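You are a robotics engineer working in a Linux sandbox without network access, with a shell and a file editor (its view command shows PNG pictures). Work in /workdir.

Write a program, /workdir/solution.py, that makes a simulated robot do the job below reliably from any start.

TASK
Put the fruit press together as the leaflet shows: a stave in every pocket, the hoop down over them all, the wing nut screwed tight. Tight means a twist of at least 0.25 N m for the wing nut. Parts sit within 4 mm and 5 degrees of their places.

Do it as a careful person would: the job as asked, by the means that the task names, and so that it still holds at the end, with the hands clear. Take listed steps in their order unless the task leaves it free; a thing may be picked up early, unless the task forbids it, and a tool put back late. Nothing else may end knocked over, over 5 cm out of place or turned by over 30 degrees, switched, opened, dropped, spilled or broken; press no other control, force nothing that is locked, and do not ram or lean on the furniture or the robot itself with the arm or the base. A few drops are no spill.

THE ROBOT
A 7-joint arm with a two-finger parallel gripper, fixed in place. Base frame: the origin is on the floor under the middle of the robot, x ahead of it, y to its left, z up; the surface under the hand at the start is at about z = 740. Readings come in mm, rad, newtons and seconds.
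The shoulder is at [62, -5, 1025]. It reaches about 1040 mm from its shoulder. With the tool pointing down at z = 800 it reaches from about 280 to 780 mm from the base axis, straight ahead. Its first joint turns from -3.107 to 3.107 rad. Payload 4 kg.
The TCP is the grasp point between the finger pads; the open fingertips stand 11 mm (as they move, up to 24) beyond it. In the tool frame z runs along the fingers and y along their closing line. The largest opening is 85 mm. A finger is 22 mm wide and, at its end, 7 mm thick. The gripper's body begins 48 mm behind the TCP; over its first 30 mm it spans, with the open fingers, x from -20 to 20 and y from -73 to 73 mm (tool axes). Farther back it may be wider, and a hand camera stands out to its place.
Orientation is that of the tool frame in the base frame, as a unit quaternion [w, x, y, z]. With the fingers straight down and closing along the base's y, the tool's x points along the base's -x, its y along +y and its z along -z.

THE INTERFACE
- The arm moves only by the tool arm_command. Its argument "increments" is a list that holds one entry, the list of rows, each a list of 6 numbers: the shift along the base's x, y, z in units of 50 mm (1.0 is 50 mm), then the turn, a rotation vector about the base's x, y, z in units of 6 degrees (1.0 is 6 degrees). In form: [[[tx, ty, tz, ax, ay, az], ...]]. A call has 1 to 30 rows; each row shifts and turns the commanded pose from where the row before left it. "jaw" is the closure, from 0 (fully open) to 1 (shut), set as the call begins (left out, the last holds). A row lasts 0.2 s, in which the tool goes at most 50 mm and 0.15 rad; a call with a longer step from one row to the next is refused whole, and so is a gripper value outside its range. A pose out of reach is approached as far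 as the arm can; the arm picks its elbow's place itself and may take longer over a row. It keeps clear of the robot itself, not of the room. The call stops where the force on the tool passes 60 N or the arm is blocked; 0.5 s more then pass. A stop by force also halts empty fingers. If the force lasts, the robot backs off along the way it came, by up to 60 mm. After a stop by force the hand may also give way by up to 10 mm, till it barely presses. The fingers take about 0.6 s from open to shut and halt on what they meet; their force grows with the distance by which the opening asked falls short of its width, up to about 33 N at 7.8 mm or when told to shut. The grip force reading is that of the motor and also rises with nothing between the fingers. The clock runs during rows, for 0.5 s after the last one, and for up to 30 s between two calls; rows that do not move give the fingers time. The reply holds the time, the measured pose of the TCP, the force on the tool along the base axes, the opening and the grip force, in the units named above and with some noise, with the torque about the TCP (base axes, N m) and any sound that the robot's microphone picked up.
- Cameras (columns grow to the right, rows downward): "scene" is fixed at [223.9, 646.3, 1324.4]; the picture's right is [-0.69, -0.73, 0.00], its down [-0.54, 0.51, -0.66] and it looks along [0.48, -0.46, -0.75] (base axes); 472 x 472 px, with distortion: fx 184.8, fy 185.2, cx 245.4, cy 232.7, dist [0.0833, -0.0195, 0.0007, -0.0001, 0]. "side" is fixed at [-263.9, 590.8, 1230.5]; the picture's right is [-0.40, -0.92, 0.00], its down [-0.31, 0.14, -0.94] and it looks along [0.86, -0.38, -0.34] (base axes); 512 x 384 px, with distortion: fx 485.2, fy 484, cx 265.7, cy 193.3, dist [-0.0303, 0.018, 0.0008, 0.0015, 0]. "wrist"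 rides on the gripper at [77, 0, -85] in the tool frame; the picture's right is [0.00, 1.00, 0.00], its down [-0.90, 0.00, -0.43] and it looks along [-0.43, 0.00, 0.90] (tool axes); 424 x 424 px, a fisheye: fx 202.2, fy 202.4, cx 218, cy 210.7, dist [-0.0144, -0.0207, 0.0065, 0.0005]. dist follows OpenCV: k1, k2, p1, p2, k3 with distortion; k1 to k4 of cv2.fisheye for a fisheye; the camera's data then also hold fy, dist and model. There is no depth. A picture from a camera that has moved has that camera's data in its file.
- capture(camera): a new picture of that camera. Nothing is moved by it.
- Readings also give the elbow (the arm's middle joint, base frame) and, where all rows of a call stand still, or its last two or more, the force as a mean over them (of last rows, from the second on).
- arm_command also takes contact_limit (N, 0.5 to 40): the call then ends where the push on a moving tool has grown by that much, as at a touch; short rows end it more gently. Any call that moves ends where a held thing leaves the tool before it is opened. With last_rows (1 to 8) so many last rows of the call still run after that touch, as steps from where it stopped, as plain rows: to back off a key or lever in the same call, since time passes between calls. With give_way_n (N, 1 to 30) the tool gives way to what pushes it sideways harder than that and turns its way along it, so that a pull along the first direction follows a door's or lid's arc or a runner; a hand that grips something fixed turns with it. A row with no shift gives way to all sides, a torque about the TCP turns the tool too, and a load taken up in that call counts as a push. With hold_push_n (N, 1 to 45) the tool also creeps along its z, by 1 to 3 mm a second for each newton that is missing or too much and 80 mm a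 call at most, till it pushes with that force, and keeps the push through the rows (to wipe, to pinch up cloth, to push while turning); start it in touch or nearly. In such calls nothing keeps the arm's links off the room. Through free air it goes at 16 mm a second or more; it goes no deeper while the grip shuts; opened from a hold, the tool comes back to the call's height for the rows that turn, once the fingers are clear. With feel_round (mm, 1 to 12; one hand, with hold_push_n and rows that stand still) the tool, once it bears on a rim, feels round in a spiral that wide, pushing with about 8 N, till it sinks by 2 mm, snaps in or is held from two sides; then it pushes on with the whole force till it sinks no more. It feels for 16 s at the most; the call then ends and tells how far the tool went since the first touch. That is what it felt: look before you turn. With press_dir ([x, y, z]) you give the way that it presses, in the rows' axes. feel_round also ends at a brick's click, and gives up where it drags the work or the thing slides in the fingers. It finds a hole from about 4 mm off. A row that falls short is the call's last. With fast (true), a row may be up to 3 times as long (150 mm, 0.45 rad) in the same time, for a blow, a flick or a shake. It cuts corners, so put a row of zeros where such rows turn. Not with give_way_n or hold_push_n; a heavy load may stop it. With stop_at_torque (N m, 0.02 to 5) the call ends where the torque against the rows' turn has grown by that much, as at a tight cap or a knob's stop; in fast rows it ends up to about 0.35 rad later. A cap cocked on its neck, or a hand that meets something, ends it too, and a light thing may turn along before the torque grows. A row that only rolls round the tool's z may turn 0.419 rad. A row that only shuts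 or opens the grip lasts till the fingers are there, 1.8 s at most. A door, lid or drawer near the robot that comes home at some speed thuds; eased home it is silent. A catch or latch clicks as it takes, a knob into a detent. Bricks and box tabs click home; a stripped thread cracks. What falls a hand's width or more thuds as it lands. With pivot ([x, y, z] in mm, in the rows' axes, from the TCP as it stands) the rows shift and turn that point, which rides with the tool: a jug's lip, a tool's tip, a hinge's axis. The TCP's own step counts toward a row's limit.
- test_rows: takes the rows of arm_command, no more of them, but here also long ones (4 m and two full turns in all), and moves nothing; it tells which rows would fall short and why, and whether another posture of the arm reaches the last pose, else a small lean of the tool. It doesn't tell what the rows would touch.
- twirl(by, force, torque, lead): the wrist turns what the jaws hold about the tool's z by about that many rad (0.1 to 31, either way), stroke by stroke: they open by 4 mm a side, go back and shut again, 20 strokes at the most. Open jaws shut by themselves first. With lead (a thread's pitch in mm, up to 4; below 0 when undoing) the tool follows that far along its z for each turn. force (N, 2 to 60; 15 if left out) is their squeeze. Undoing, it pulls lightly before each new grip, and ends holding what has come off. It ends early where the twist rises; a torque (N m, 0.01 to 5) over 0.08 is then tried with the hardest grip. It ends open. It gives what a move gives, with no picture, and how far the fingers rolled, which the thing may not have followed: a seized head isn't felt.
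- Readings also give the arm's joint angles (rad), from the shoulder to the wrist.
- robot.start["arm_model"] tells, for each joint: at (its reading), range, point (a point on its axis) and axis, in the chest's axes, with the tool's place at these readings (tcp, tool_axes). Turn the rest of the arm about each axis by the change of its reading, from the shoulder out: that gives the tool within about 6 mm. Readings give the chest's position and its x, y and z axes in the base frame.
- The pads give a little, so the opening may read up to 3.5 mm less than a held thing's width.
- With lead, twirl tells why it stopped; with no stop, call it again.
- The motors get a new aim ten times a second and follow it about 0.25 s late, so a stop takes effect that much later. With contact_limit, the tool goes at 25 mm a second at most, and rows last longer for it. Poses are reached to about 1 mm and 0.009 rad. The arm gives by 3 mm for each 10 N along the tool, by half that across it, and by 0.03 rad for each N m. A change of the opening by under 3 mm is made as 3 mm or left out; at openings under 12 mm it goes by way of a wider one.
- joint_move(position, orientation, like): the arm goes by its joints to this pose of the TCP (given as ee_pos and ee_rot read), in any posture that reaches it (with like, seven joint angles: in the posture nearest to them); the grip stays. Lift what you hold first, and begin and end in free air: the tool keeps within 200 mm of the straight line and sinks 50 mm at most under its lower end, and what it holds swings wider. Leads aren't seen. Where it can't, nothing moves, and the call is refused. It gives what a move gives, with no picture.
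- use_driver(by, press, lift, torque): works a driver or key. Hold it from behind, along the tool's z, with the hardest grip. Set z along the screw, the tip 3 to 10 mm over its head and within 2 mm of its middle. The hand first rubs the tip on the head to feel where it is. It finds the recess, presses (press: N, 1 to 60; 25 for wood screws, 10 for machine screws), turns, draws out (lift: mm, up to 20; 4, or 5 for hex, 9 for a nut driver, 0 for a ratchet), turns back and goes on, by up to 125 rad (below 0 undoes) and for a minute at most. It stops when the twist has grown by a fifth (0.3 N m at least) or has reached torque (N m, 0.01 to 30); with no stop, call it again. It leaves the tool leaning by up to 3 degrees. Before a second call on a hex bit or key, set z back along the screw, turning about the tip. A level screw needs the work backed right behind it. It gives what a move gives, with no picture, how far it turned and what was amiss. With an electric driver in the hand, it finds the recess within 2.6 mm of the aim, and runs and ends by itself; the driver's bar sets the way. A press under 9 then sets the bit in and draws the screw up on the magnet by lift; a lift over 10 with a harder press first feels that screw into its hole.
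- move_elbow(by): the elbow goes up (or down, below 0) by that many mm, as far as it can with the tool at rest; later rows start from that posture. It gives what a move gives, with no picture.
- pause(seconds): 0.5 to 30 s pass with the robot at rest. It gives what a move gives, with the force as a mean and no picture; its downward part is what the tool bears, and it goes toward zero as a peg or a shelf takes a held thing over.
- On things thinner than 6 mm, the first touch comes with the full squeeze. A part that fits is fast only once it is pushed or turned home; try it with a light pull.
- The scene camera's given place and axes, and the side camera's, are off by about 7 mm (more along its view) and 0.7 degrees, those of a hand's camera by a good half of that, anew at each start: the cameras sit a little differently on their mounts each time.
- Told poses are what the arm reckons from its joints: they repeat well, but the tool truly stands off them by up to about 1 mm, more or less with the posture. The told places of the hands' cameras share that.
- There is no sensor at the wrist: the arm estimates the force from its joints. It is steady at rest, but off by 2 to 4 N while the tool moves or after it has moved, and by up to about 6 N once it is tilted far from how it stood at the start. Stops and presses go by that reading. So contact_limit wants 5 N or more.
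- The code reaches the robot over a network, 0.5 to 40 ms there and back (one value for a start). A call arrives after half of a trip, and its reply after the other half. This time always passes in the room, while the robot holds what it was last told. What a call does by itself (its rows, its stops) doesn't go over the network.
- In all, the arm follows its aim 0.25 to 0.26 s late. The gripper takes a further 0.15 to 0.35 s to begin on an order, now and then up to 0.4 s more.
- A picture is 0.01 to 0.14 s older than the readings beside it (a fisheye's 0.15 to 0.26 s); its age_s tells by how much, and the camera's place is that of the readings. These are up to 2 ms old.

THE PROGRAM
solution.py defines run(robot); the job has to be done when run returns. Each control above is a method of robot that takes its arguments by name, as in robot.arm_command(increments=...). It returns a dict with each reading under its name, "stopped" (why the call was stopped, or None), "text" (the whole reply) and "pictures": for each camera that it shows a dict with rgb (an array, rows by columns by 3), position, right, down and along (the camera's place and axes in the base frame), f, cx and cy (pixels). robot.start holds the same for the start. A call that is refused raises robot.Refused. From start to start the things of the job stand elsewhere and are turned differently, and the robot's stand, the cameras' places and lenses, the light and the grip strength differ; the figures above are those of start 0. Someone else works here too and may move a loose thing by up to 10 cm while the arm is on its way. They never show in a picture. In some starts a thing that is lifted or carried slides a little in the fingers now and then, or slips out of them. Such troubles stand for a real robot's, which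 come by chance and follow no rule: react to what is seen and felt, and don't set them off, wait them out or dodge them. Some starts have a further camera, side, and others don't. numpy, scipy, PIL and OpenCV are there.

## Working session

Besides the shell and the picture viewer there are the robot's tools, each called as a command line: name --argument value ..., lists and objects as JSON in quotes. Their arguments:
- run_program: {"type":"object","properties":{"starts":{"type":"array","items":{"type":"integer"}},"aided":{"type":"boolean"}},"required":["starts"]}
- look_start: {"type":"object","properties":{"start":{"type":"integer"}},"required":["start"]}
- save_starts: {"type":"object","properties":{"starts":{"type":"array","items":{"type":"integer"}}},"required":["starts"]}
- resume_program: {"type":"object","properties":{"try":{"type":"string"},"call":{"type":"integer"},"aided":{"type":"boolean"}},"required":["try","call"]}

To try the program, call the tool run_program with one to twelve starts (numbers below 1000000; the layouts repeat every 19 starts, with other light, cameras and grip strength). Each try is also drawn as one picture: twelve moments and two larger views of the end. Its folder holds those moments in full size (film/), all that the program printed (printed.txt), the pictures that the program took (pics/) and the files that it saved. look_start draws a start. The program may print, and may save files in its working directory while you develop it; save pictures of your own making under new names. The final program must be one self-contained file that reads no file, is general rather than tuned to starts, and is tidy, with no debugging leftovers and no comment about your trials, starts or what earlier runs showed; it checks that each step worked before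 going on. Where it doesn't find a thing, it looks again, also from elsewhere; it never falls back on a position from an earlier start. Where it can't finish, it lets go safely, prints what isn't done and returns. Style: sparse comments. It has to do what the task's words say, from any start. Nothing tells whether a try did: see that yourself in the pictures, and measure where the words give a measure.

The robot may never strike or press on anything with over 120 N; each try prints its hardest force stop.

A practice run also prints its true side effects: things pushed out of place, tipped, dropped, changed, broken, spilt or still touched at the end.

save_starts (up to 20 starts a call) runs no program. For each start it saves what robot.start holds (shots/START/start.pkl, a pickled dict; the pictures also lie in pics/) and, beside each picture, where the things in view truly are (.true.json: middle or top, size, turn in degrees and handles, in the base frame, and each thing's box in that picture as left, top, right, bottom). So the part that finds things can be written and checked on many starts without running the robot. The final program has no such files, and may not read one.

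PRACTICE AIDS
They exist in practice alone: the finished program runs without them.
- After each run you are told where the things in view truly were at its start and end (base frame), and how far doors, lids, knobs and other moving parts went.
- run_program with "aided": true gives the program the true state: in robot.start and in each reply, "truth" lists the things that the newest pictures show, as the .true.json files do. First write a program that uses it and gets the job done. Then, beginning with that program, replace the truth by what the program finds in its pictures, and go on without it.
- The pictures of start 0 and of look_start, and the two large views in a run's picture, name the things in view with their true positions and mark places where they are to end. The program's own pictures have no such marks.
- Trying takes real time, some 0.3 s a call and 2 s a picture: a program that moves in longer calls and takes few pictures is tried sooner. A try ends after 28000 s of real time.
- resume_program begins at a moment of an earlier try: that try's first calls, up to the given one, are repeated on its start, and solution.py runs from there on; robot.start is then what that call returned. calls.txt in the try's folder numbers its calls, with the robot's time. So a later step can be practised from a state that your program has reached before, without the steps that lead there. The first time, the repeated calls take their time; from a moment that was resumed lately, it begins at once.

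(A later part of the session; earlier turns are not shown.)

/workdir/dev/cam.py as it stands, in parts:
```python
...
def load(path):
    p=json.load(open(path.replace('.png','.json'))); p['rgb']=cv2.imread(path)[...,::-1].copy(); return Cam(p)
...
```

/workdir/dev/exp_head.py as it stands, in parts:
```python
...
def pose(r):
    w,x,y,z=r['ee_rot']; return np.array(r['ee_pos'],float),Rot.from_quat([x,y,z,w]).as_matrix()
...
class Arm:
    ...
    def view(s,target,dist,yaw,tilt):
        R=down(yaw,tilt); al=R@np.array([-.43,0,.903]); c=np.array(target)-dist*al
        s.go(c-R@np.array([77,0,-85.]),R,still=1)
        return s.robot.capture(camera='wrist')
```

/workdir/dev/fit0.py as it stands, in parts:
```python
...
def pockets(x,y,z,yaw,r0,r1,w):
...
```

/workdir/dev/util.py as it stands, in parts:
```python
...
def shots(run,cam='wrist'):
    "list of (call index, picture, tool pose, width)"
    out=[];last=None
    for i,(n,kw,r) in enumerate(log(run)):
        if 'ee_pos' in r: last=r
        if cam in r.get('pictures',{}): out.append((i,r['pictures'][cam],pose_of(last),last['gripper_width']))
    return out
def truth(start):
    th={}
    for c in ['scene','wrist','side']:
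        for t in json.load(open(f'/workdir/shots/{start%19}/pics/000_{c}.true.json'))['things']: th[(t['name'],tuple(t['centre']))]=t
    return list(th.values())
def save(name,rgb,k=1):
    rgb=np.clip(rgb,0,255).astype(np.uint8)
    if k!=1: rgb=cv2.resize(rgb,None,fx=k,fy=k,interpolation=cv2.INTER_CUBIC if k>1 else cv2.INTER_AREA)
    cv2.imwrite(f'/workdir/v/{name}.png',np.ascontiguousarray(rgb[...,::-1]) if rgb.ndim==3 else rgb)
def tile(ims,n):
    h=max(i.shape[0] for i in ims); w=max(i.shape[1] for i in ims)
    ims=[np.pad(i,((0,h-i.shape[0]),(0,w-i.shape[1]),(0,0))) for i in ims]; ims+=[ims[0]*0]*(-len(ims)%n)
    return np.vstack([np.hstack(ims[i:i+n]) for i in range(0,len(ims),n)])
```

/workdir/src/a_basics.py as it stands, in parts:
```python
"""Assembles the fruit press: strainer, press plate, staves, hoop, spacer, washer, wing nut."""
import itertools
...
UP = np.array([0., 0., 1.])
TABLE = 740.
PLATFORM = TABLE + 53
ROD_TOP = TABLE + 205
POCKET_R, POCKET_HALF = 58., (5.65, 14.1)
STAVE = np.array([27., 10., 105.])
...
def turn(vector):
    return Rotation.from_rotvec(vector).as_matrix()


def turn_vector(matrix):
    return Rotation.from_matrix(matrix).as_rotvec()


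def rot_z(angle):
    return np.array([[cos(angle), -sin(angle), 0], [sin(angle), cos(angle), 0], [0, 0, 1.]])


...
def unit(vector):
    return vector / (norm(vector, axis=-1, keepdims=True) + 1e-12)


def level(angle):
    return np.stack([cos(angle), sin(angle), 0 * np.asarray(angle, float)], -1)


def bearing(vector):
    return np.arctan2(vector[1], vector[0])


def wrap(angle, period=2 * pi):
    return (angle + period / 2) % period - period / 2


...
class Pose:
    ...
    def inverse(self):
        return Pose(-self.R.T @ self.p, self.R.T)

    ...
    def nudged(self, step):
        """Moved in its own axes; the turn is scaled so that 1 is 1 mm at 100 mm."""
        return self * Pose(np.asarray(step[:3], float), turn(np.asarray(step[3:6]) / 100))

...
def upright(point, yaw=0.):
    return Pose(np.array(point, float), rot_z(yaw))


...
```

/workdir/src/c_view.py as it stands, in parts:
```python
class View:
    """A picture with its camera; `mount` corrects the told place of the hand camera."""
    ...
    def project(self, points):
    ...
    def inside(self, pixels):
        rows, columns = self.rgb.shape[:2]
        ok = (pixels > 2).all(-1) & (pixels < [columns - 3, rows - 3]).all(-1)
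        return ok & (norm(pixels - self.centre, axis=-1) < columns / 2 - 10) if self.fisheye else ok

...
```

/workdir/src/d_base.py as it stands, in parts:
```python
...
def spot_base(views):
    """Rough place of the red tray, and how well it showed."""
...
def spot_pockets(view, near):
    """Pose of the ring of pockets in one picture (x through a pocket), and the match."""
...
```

View /workdir/v/t.png

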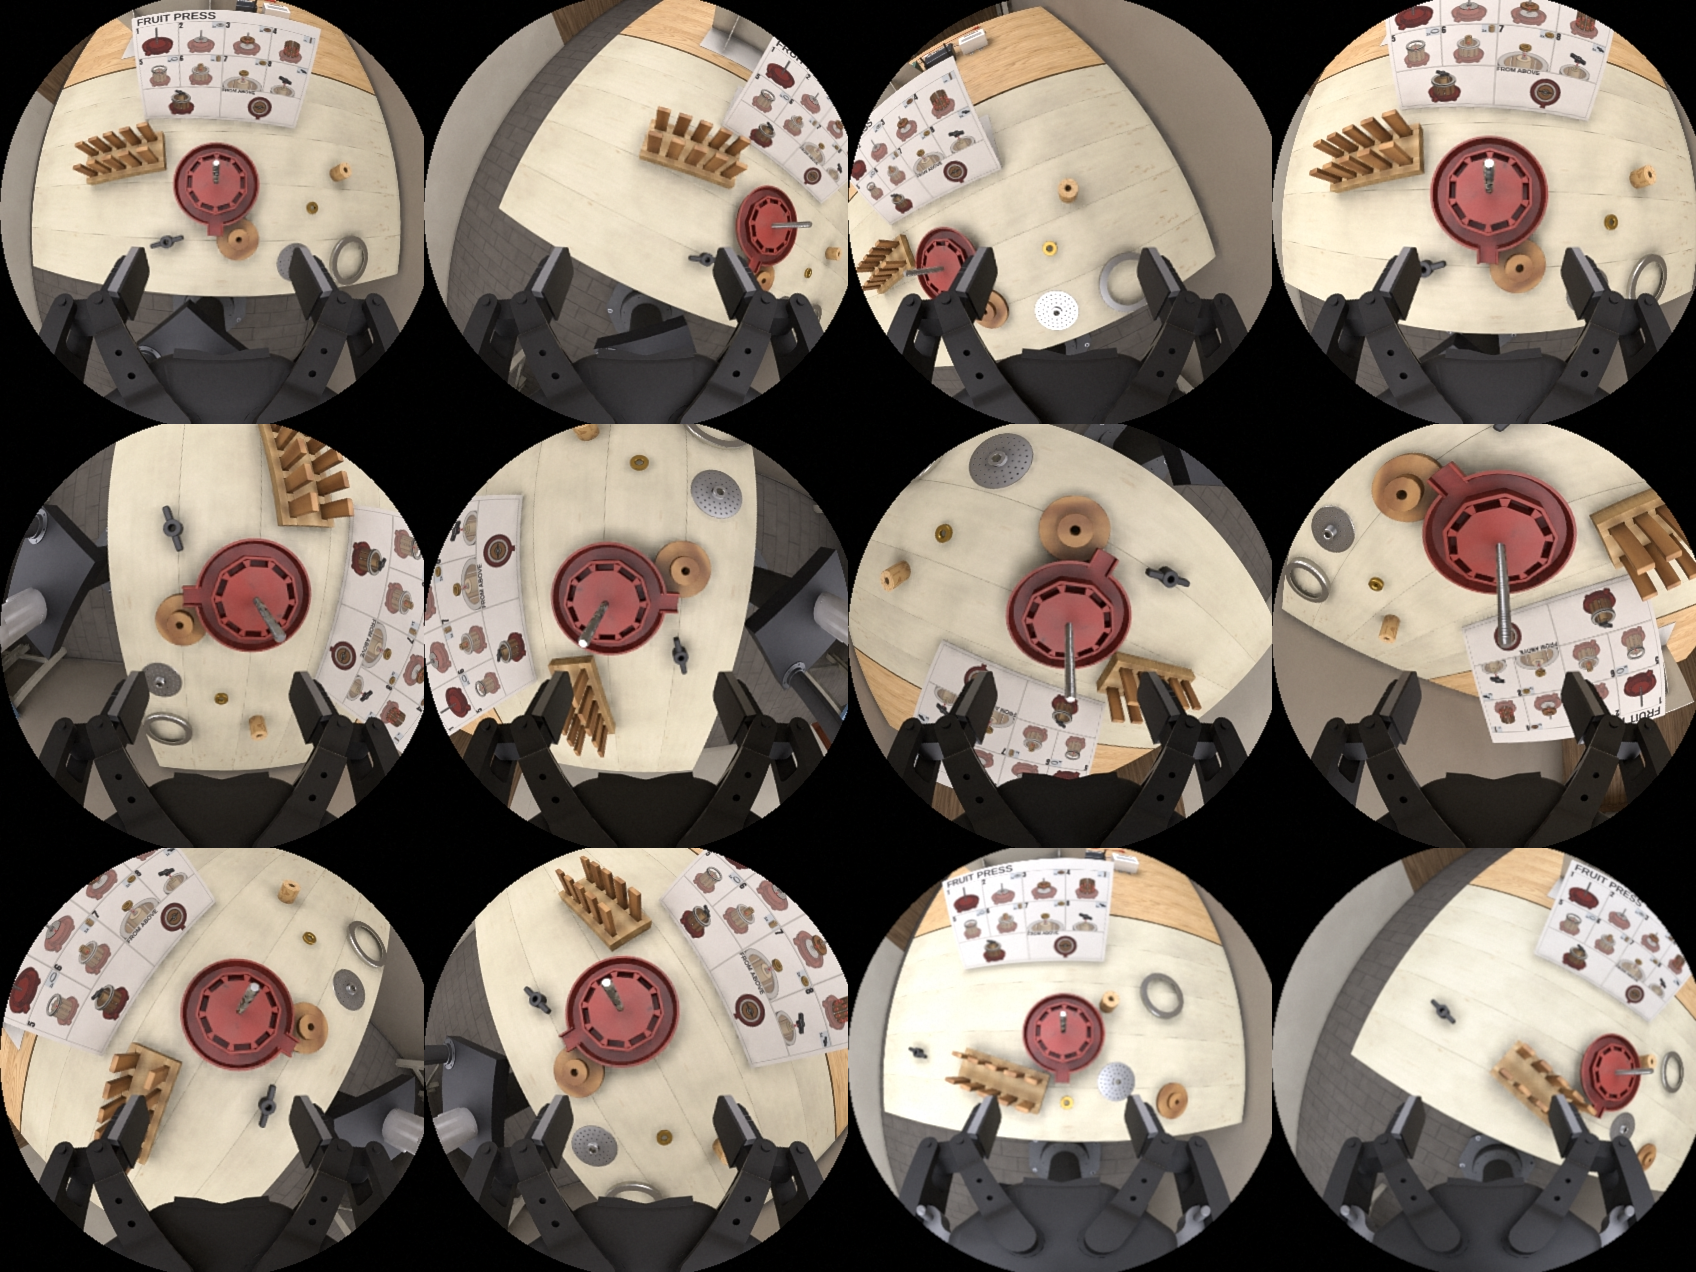

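```bash
cd /workdir/dev; python3 - <<'E'
from util import *
for s in (0,5,8,9,10,14):
    S=shots(f'004_start{s}')
    def res(x):
        out=[]
        for i,p,t,w in S:
            c=View(p).told
            e=(Pose(x[6:9]+t.p,turn(x[9:12]/100)@t.R)*Pose(x[:3],turn(x[3:6]/100)))
            out.append(np.r_[e.p-c.p,100*turn_vector(e.R@c.R.T)])
        return np.ravel(out)
    r=least_squares(res,np.r_[77,0,-85,-35,-35,154,np.zeros(6)])
    print(s,r.x,r.fun.reshape(-1,6).std(0))
print(r.fun.reshape(-1,6))
E
```

```text
0 [ 76.85  -0.01 -84.43 -34.93 -34.87 154.45   0.34   0.53   0.87  -0.16  -0.15   0.04] [0.1  0.16 0.14 0.08 0.06 0.05]
5 [ 76.8    0.   -84.56 -34.93 -34.89 154.29   0.16  -0.45   0.53   0.15   0.1    0.18] [0.13 0.13 0.11 0.08 0.07 0.07]
8 [ 76.15   0.21 -83.35 -34.9  -34.91 154.38   0.55  -0.74   0.6   -0.17   0.     0.2 ] [0.17 0.13 0.17 0.05 0.05 0.07]
9 [ 76.74   0.   -84.79 -34.85 -34.9  154.     0.75  -0.46   0.47  -0.02   0.17  -0.17] [0.16 0.16 0.17 0.09 0.07 0.08]
10 [ 76.82   0.01 -84.36 -34.87 -34.84 154.21   0.47  -0.18   0.79   0.05   0.17  -0.07] [0.14 0.18 0.19 0.07 0.06 0.1 ]
14 [ 76.79   0.02 -84.81 -34.89 -34.86 154.03   0.35   0.82   0.46  -0.03   0.06  -0.03] [0.19 0.18 0.17 0.07 0.07 0.06]
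[[ 0.38 -0.03  0.37  0.17  0.08 -0.05]
 [-0.07 -0.06 -0.16 -0.03 -0.01  0.08]
 [-0.22  0.32 -0.14  0.02 -0.1   0.03]
 [ 0.32 -0.17 -0.14  0.02  0.13  0.  ]
 [-0.21 -0.09 -0.04  0.05 -0.05  0.09]
 [-0.11  0.25 -0.15 -0.02 -0.07  0.03]
 [-0.02 -0.33  0.18  0.19 -0.11  0.03]
 [ 0.14  0.13  0.2  -0.04  0.02  0.03]
 [-0.1  -0.12 -0.1   0.02  0.   -0.05]
 [-0.04 -0.01 -0.09  0.04  0.01 -0.11]
 [-0.07  0.11  0.07  0.02 -0.03 -0.08]]
```

```bash
cd /workdir/dev; cat > cal1.py <<'E'
from util import *
import fit0
from fit0 import pockets
def measure(c,img,P,N,rng):
    uv=c.project(P); T=np.cross(N,[0,0,1]); t=c.project(P+T*.5)-uv; n=unit(np.c_[-t[:,1],t[:,0]])
    n*=np.sign(((c.project(P+N*.5)-uv)*n).sum(1))[:,None]
    s=np.arange(-rng-1,rng+1.01,.25); q=uv[:,None]+s[None,:,None]*n[:,None]
    v=map_coordinates(img,[q[...,1],q[...,0]],order=3); g=gaussian_filter1d(v,2,axis=1,order=1)[:,4:-4]; s=s[4:-4]
    i=g.argmax(1); ok=(i>0)&(i<len(s)-1); i=np.clip(i,1,len(s)-2); j=np.arange(len(i))
    a,b,d=g[j,i-1],g[j,i],g[j,i+1]; o=s[i]+.25*.5*(a-d)/(a-2*b+d-1e-9)
    ok&=(b>2)&c.inside(uv)
    # rod
    return uv+o[:,None]*n,n,ok
def calib(S,mode,free=True,use=None):
    vs=[View(p,t) for i,p,t,w in S]
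    M0=Pose(np.array([76.8,0,-84.5]),turn(np.array([-34.9,-34.88,154.25])/100))
    if mode=='tool':
        for v in vs: v.told=v.pose=v.tool*M0
    b,_=spot_base(vs[1:2]); ps=[spot_pockets(v,b) for v in vs]
    keep=[i for i in range(len(vs)) if ps[i][1]>.5 and (use is None or i in use)]
    vs=[vs[i] for i in keep]; ps=[ps[i][0] for i in keep]
    yaw=ps[0].yaw; M=[]
    for v,p in zip(vs,ps):
        x=np.r_[p.p[:2],793,yaw+wrap(p.yaw-yaw,pi/5)]
        for rng in (2.5,2,1.5):
            m=q,n,ok=measure(v,v.rgb[...,0].astype(float),*pockets(*x,52.3,63.5,14.1),rng)
            x=least_squares(lambda x:((v.project(pockets(*x,52.3,63.5,14.1)[0])-q)*n).sum(1)[ok],x,loss='cauchy',f_scale=.3).x
        M.append(m)
    x=np.r_[ps[0].p[:2],793,yaw,52.3,63.5,14.1,np.zeros(7)]
    def res(x,sep=False):
        P=pockets(*x[:7])[0]; r=[]
        for v,(q,n,ok) in zip(vs,M):
            v.pose=v.told.nudged(x[7:13]); r.append((((v.project(P)-q)*n).sum(1)+x[13])[ok])
        return r if sep else np.concatenate(r+[x[7:10]/20,x[10:13]/4]+([] if free else [(x[[2,4,5,6]]-[793,52.3,63.5,14.1])*100]))
    x=least_squares(res,x).x
    x=least_squares(res,x,loss='cauchy',f_scale=.3).x
    rr=res(x,True); off=[]
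    for v,(q,n,ok) in zip(vs,M):
        off.append(least_squares(lambda d:(((v.project(pockets(*x[:7])[0]+d)-q)*n).sum(1)+x[13])[ok],np.zeros(3),loss='cauchy',f_scale=.3).x)
    return x,np.array(off),keep
if __name__=='__main__':
  for s in (0,5,8,9,10,14):
    S=shots(f'004_start{s}')
    for mode in ('cam','tool'):
        x,off,keep=calib(S,mode); x[3]=np.degrees(x[3]); print(s,mode,x,off.std(0),len(keep))
  print(off)
E
python3 cal1.py
```

```text
0 cam [636.9  240.58 792.16  27.    52.06  63.6   14.29   2.36   2.16   1.89  -0.95   0.14   0.57  -0.48] [0.17 0.2  0.36] 10
0 tool [636.23 240.51 791.22  26.96  52.15  63.68  14.28   1.99   2.05   1.47  -0.98   0.22   0.81  -0.47] [0.19 0.22 0.32] 10
5 cam [528.96 275.87 793.37  27.04  52.05  63.56  14.28   3.42  -6.14  -6.61   0.01  -0.03   0.56  -0.48] [0.36 0.35 0.68] 11
5 tool [529.35 275.85 792.3   27.05  52.12  63.56  14.26   3.91  -6.45  -6.36  -0.07  -0.16   0.43  -0.46] [0.36 0.4  0.6 ] 11
8 cam [620.33  18.67 792.17  17.97  52.14  63.76  14.35   2.08  -3.68 -11.24  -0.27   0.75   0.98  -0.43] [0.21 0.37 0.54] 10
8 tool [620.    19.82 791.54  17.93  52.25  63.73  14.27   2.27  -3.72  -9.97  -0.3    0.72   0.96  -0.39] [0.38 0.44 0.33] 10
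9 cam [ 670.12 -180.38  791.54   18.05   52.09   63.79   14.33   -3.22   -0.4    -3.65   -0.39   -0.48   -0.05   -0.35] [0.15 0.18 0.33] 11
9 tool [ 669.98 -179.79  791.2    18.01   52.11   63.79   14.32   -3.26   -0.15   -3.79   -0.36   -0.47   -0.08   -0.34] [0.22 0.23 0.26] 11
10 cam [601.13 345.85 793.08  26.95  52.31  63.66  14.11   1.73  -3.12   1.25  -0.08   0.03   0.34  -0.17] [2.76 0.32 1.57] 11
10 tool [601.14 345.88 792.3   26.98  52.36  63.71  14.15   2.46  -2.66   1.21   0.11  -0.16   0.27  -0.18] [2.8  0.42 1.36] 11
14 cam [423.33 381.83 792.5   27.06  52.05  63.66  14.22  -1.27  -0.02   7.35   0.02   0.67  -0.33  -0.28] [0.24 0.21 0.37] 11
14 tool [423.21 381.32 791.78  27.02  52.07  63.62  14.2   -0.89   0.22   7.59   0.11   0.61  -0.47  -0.26] [0.23 0.16 0.34] 11
[[-0.19  0.39 -0.02]
 [-0.27  0.09 -0.8 ]
 [ 0.07  0.07 -0.13]
 [ 0.05  0.15  0.25]
 [-0.18 -0.27  0.19]
 [-0.05  0.06  0.2 ]
 [ 0.14  0.03 -0.05]
 [-0.12 -0.08 -0.3 ]
 [ 0.57 -0.02 -0.34]
 [-0.02  0.05  0.01]
 [ 0.26  0.14  0.54]]
```

```bash
cd /workdir/dev; python3 - <<'E'
from cal1 import *
import cal1
m0=cal1.measure
for g in (1.5,2.2):
  cal1.measure=lambda c,img,P,N,rng: m0(c,255*(img/255)**g*1.5,P,N,rng)
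  for s in (0,5,8,14):
    x,off,keep=calib(shots(f'004_start{s}'),'tool'); x[3]=np.degrees(x[3]); print(g,s,x,off.std(0),len(keep))
E
python3 - <<'E'
import sys; sys.path.insert(0,'/workdir/dev')
from cal1 import *
S=shots('004_start14'); x,off,keep=calib(S,'tool')
M0=Pose(np.array([76.8,0,-84.5]),turn(np.array([-34.9,-34.88,154.25])/100))
def virt(k,target,half,n=420):
    i,p,t,w=S[k]; v=View(p); v.pose=(t*M0).nudged(x[7:13]); d=unit(target-v.pose.p); a=unit(np.cross(d,UP)); b=np.cross(d,a)
    s=np.linspace(-half,half,n); P=target+s[None,:,None]*a+s[:,None,None]*b
    uv=v.project(P).astype(np.float32); print(k,'elev',np.degrees(np.arcsin(-d[2])).round(),norm(target-v.pose.p).round())
    return 255*(np.clip(cv2.remap(v.rgb,uv[...,0],uv[...,1],cv2.INTER_LANCZOS4),0,255)/255)**.7
B=np.r_[x[:2],940]
s13=pickle.load(open('/workdir/shots/13/start.pkl','rb'))['pictures']['side']['rgb']
crop=lambda im,u,v,h:255*(np.clip(cv2.resize(im[v-h:v+h,u-h:u+h].astype(np.float32),(420,420),interpolation=cv2.INTER_LANCZOS4),0,255)/255)**.7
save('t',tile([virt(8,B,20),virt(7,B,20),virt(6,B,20),virt(4,B,20),virt(8,np.r_[x[:2],780],130),crop(s13,318,320,35),crop(s13,260,270,70),crop(s13,345,258,90)],4))
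E
```

```text
1.5 0 [636.2  240.51 791.26  26.95  51.94  63.79  14.45   1.97   2.     1.5   -0.99   0.23   0.81  -0.37] [0.22 0.25 0.45] 10
1.5 5 [529.33 275.85 792.33  27.05  51.83  63.73  14.48   3.92  -6.49  -6.33  -0.08  -0.16   0.43  -0.4 ] [0.39 0.49 0.74] 11
1.5 8 [619.99  19.83 791.55  17.94  52.05  63.86  14.45   2.29  -3.78  -9.94  -0.32   0.72   0.96  -0.31] [0.39 0.57 0.51] 10
1.5 14 [423.21 381.33 791.79  27.02  51.93  63.73  14.34  -0.88   0.18   7.61   0.1    0.61  -0.47  -0.2 ] [0.22 0.2  0.37] 11
2.2 0 [636.19 240.51 791.3   26.95  51.71  63.89  14.64   1.92   1.95   1.54  -1.01   0.25   0.81  -0.25] [0.29 0.3  0.64] 10
2.2 5 [529.32 275.84 792.34  27.05  51.53  63.89  14.71   3.91  -6.56  -6.3   -0.1   -0.16   0.42  -0.31] [0.51 0.61 0.99] 11
2.2 8 [619.98  19.83 791.54  17.95  51.83  63.98  14.64   2.29  -3.86  -9.93  -0.34   0.72   0.95  -0.21] [0.41 0.71 0.72] 10
2.2 14 [423.21 381.33 791.78  27.01  51.76  63.84  14.5   -0.88   0.14   7.62   0.08   0.61  -0.48  -0.14] [0.24 0.25 0.43] 11
8 elev 21.0 154.0
7 elev 33.0 192.0
6 elev 55.0 186.0
4 elev 70.0 173.0
8 elev 56.0 260.0
```

View /workdir/v/t.png

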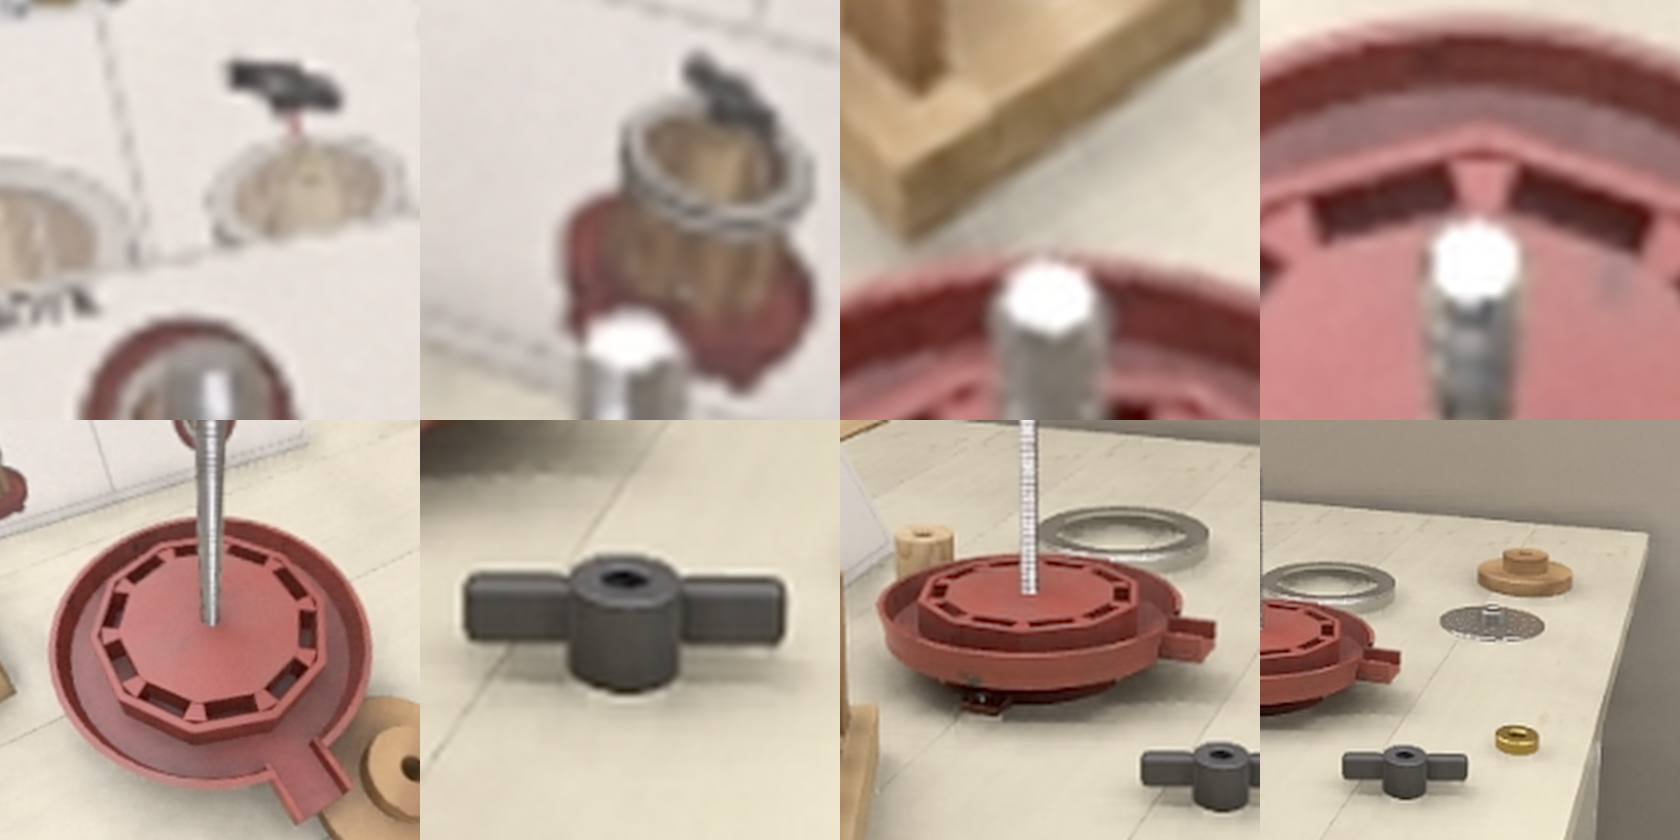

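```bash
cd /workdir; python3 - <<'E'
import re
p='src/a_basics.py'; s=open(p).read()
s=s.replace("PLATFORM = TABLE + 53\nROD_TOP = TABLE + 205\nPOCKET_R, POCKET_HALF = 58., (5.65, 14.1)","PLATFORM = TABLE + 52\nROD_TOP = TABLE + 186\nPOCKET_R, POCKET_HALF = 57.9, (5.75, 14.25)")
open(p,'w').write(s)
E
cat > src/b_solids.py <<'E'
def slab_distance(over):
    return norm(np.maximum(over, 0), axis=-1) + np.minimum(over.max(-1), 0)


@dataclass
class Tube:
    radius: float
    bottom: float
    top: float
    bore: float = 0.

    def distance(self, points):
        r, z = np.hypot(points[..., 0], points[..., 1]), points[..., 2]
        radial = np.maximum(r - self.radius, self.bore - r) if self.bore else r - self.radius
        return slab_distance(np.stack([radial, np.maximum(self.bottom - z, z - self.top)], -1))

    def edges(self, eye):
        lines = []
        for r, z in itertools.product(filter(None, (self.radius, self.bore)), (self.bottom, self.top)):
            if r == self.radius or (eye[2] > z) == (z == self.top):
                out = level(np.linspace(0, 2 * pi, int(16 + 1.2 * r), endpoint=False))
                lines.append((r * out + z * UP, np.cross(UP, out)))
        away = np.hypot(eye[0], eye[1])
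        if away > 2 * self.radius:
            heights = np.arange(self.bottom + 3, self.top - 2.5, 2.5)[:, None] * UP
            for side in (-1, 1):
                out = level(bearing(eye) + side * np.arccos(self.radius / away))
                lines.append((self.radius * out + heights, UP + 0 * heights))
        return lines


@dataclass
class Box:
    centre: tuple
    size: tuple
    yaw: float = 0.

    def distance(self, points):
        return slab_distance(abs((points - self.centre) @ rot_z(self.yaw)) - np.array(self.size) / 2)

    def edges(self, eye):
        lines, R = [], rot_z(self.yaw)
        for axis, a, b in itertools.product(range(3), (-.5, .5), (-.5, .5)):
            count = int(np.clip(self.size[axis] / 2.5, 4, 24))
            local = np.roll(np.c_[(np.arange(count) + 1) / (count + 1) - .5, [[a, b]] * count], axis, 1)
            lines.append((local * self.size @ R.T + self.centre, np.tile(R[:, axis], (count, 1))))
        return lines

    def corners(self):
        signs = np.array(list(itertools.product((-.5, .5), repeat=3)))
        return signs * self.size @ rot_z(self.yaw).T + self.centre


@dataclass
class Body:
    """Solids in their own frame, at a pose."""
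    solids: list
    pose: Pose

    def distance(self, points):
        local = self.pose.inverse()(points)
        return np.min([solid.distance(local) for solid in self.solids], 0)

    def hides(self, points, eye):
        steps = np.cumsum(np.linspace(.8, 6.5, 44))[:, None]
        return (self.distance(points[:, None] + steps * unit(eye - points)[:, None]) < -.15).any(1)

    def edges(self, eye):
        """Points and tangents, in the body's frame, of the edges that show from an eye."""
        lines = [line for solid in self.solids for line in solid.edges(self.pose.inverse()(eye))]
        points, tangents = (np.concatenate(column) for column in zip(*lines))
        shown = ~self.hides(self.pose(points), eye)
        return points[shown], tangents[shown]


def hand_solids(width):
    """The gripper in the tool frame at an opening."""
    gap, tip = width / 2, fingertip(width)
    solids = [Box((0, 0, -66), (40, 76, 38)), Tube(39, -215, -82), Box((-44, 0, -99), (24, 28, 46)),
              Box((83, 0, -96), (34, 28, 36)), Box((55, 0, -110), (36, 12, 24)), Box((58, 0, -146), (48, 98, 32))]
    knee = 64 + 9 * width / 85
    for side in (-1, 1):
        solids += [Box((0, side * (gap + 3.5), tip - 19), (22, 7, 38)),
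                   Box((0, side * (gap + 10), tip - 24), (17, 7, 34)),
                   Box((0, side * (gap + 16), tip - 45), (30, 32, 18)),
                   Box((0, side * (gap + 12 + knee) / 2, tip - 76), (30, knee - gap - 12, 44))]
    return solids


def fingertip(width):
    """How far the fingertips stand beyond the TCP."""
    return np.sqrt(57.1 ** 2 - (width / 2 - 5.3) ** 2) - 32.5


E
cat > dev/fitlib.py <<'E'
def edge_offsets(view, points, tangents, reach):
    """Where the picture's edges lie across the given ones: pixels, normals, strengths."""
    pixels = view.project(points)
    along = unit(view.project(points + .5 * tangents) - pixels)
    normals = np.c_[-along[:, 1], along[:, 0]]
    steps = np.arange(-reach - 1.5, reach + 1.51, .25)
    spots = pixels[:, None, None] + steps[:, None, None] * normals[:, None, None] \
        + np.array([-1, 0, 1])[:, None] * along[:, None, None]
    colours = np.stack([map_coordinates(plane, spots[..., ::-1].T, prefilter=False).T.mean(2)
                        for plane in view.splines], -1)
    slope = 4 * norm(gaussian_filter1d(colours, 2, axis=1, order=1), axis=-1)[:, 5:-5]
    steps = steps[5:-5]
    crest = (slope[:, 1:-1] > slope[:, :-2]) & (slope[:, 1:-1] >= slope[:, 2:])
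    worth = crest * np.sqrt(slope[:, 1:-1]) * np.exp(-.7 * (steps[1:-1] / reach) ** 2)
    rows, best = np.arange(len(points)), worth.argmax(1) + 1
    before, top, after = (slope[rows, best + k] for k in (-1, 0, 1))
    offset = steps[best] + .125 * np.clip((before - after) / (before - 2 * top + after - 1e-9), -1, 1)
    return pixels + offset[:, None] * normals, normals, top * crest.any(1)
E
cd dev; cat ../src/a_basics.py ../src/b_solids.py ../src/b_arm.py ../src/c_view.py ../src/d_base.py fitlib.py > sol.py
cat > dims.py <<'E'
from cal1 import *
from scipy.ndimage import spline_filter
M0=Pose(np.array([76.8,0,-84.5]),turn(np.array([-34.9,-34.88,154.25])/100))
def views(run):
    S=shots(run); x,off,keep=calib(S,'tool'); vs=[]
    for i,p,t,w in S:
        v=View(p,t); v.pose=(t*M0).nudged(x[7:13]); v.pose.p[2]+=792-x[2]; v.tool.p[2]+=792-x[2]; v.width=w
        v.splines=[spline_filter(v.rgb[...,k]) for k in range(3)]; vs.append(v)
    return vs,x
def fitdims(vs,make,x0,xy,yaw=0,z=740,maxd=450):
    x=np.r_[xy,yaw,x0].astype(float); x00=x.copy()
    for reach in (2.5,2,1.5,1.2,1.2):
        data=[]
        for v in vs:
            b=Body(make(*x[3:]),upright([x[0],x[1],z],x[2]))
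            if norm(v.pose.p-b.pose.p)>maxd: continue
            eye=b.pose.inverse()(v.pose.p)
            def pts(x,eye=eye): return [np.concatenate(c) for c in zip(*[l for s in make(*x[3:]) for l in s.edges(eye)])]
            P,T=pts(x); W=b.pose(P); ok=~b.hides(W,v.pose.p)&v.inside(v.project(W))&~Body(hand_solids(v.width),v.tool).hides(v.pose.p+unit(W-v.pose.p)*170,v.pose.p)
            # linear model in dims
            J=[]
            for k in range(3,len(x)):
                for e in (.01,-.01):
                    y=x.copy(); y[k]+=e; Q=pts(y)[0]
                    if Q.shape==P.shape: J.append((Q-P)/e); break
                else: J.append(0*P)
            q,n,s=edge_offsets(v,W,T@b.pose.R.T,reach); ok&=s>6
            data.append((v,P[ok],np.array(J)[:,ok],q[ok],n[ok]))
        xl=x.copy()
        def res(y): return np.concatenate([((v.project(upright([y[0],y[1],z],y[2])(P+np.tensordot(y[3:]-xl[3:],J,1)))-q)*n).sum(1) for v,P,J,q,n in data]+[(y-x00)*.1])
        r=least_squares(res,x,loss='cauchy',f_scale=.4); x=r.x
    return x,len(r.fun),np.median(abs(r.fun))
if __name__=='__main__':
  for s in (0,5,9,14):
    vs,x=views(f'004_start{s}'); T={t['name']:t for t in truth(s)}
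    print('start',s)
    for name,make,x0 in [('strainer disc',lambda R,t,r,h,b:[Tube(R,0,t),Tube(r,t,h,b)],[50,3,12,16,7]),
        ('press plate',lambda R,t,r,h,b:[Tube(R,0,t),Tube(r,t,h,b)],[50,16,23,34,7]),
        ('spacer block',lambda R,h,b:[Tube(R,0,h,b)],[21,56,7]),('thrust washer',lambda R,h,b:[Tube(R,0,h,b)],[16,10,7]),
        ('top hoop',lambda R,h,b:[Tube(R,0,h-3,R-3),Tube(R,h-3,h,b)],[70,17,52]),
        ('wing nut',lambda R,h,b,L,w,z0,z1:[Tube(R,0,h,b),Box((0,0,(z0+z1)/2),(L,w,z1-z0))],[15,26,6,84,10,9,25])]:
        t=T[name]
        try: y,n,m=fitdims(vs,make,x0,t['centre'][:2],radians(t['yaw']))
        except Exception as e: continue
        print('  %-14s'%name,y[:2]-t['centre'][:2],y[3:],n,round(m,2))
    y,n,m=fitdims(vs,lambda r,h:[Tube(r,0,h-2),Tube(r-2,h-2,h)],[6,134],x[:2],z=792); print('  rod',y[:2]-x[:2],y[3:],n,m)
    y,n,m=fitdims(vs,lambda r,b,h:[Tube(r,h-15,h,b)],[96,92,44],x[:2],z=740); print('  tray',y[:2]-x[:2],y[3:],n,m)
E
python3 dims.py
```

```text
start 0
  strainer disc  [-0.17 -0.22] [59.11  1.   13.83 15.98  6.84] 1207 0.38
  press plate    [-1.5   0.42] [66.5  18.7  24.1  33.99  5.72] 358 0.37
  spacer block   [ 0.32 -0.6 ] [21.26 53.77  5.81] 129 0.15
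  thrust washer  [-0.71  0.59] [26.72 10.55  7.34] 171 0.31
  top hoop       [0. 0.] [70. 17. 52.] 6 0.0
  wing nut       [-0.28 -0.31] [14.29 25.29  5.71 81.43  9.75 10.46 24.29] 975 0.27
  rod [-0.22  0.85] [ 10.49 131.87] 299 0.6806727357176845
  tray [-0.11  0.15] [92.46 92.3  49.43] 1900 0.3972998702334092
start 5
  strainer disc  [-1.06  0.57] [49.81  0.24 11.42  8.52  6.72] 112 0.09
  press plate    [0. 0.] [50. 16. 23. 34.  7.] 8 0.0
  spacer block   [-0.23 -0.5 ] [21.33 56.    7.  ] 30 0.04
  thrust washer  [0. 0.] [16. 10.  7.] 6 0.0
  top hoop       [0. 0.] [70. 17. 52.] 6 0.0
  wing nut       [0. 0.] [15. 26.  6. 84. 10.  9. 25.] 10 0.0
  rod [ 1.73 -0.75] [  6.28 134.  ] 33 0.06336959817664485
  tray [-0.61 -0.25] [92.29 92.51 51.91] 193 0.2452529922917988
start 9
  strainer disc  [0. 0.] [50.  3. 12. 16.  7.] 8 0.0
  press plate    [0. 0.] [50. 16. 23. 34.  7.] 8 0.0
  spacer block   [0. 0.] [21. 56.  7.] 6 0.0
  thrust washer  [0. 0.] [16. 10.  7.] 6 0.0
  top hoop       [0. 0.] [70. 17. 52.] 6 0.0
  wing nut       [0. 0.] [15. 26.  6. 84. 10.  9. 25.] 10 0.0
  rod [0. 0.] [  6. 134.] 5 0.0
  tray [0. 0.] [96. 92. 44.] 6 0.0
start 14
  strainer disc  [-0.96  0.12] [57.16  3.5  12.56 14.62  6.63] 509 0.32
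  press plate    [-0.42 -0.36] [52.83 13.76 23.65 34.45  6.74] 1092 0.25
  spacer block   [-1.37 -0.22] [20.96 53.71  6.38] 134 0.13
  thrust washer  [ 1.03 -1.02] [32.17  6.58 15.38] 218 0.31
  top hoop       [0. 0.] [70. 17. 52.] 6 0.0
  wing nut       [-0.48 -0.98] [14.48 26.23  6.13 80.19  9.93  9.57 26.03] 974 0.2
  rod [0.12 0.17] [  6.77 132.49] 1251 0.27083920499916025
  tray [ 0.11 -0.13] [97.27 93.23 46.28] 1684 0.14101540217239378
```

```bash
cd /workdir; ls; ls src dev runs; cat build.sh; wc -l src/* dev/*.py
```

```text
__pycache__
build.sh
dev
pics
runs
shots
solution.py
src
start0
v
dev:
bases.pkl
cal1.py
cam.py
collect.py
dims.py
exp_head.py
fit0.py
fitlib.py
lay.py
record.py
sol.py
util.py
x0.npy

runs:
002_start0
003_start2
004_start0
004_start10
004_start14
004_start5
004_start8
004_start9

src:
a_basics.py
b_arm.py
b_solids.py
c_view.py
d_base.py
#!/bin/bash
# usage: build.sh [extra dev files]
cd /workdir; cat src/[a-z]_*.py "$@" > solution.py; cat src/[a-z]_*.py > dev/sol.py; python3 -m py_compile solution.py
  104 src/a_basics.py
  126 src/b_arm.py
   94 src/b_solids.py
   51 src/c_view.py
   36 src/d_base.py
   46 dev/cal1.py
   49 dev/cam.py
   25 dev/collect.py
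   47 dev/dims.py
   26 dev/exp_head.py
   45 dev/fit0.py
   18 dev/fitlib.py
   26 dev/lay.py
   20 dev/record.py
  429 dev/sol.py
   26 dev/util.py
 1168 total
```

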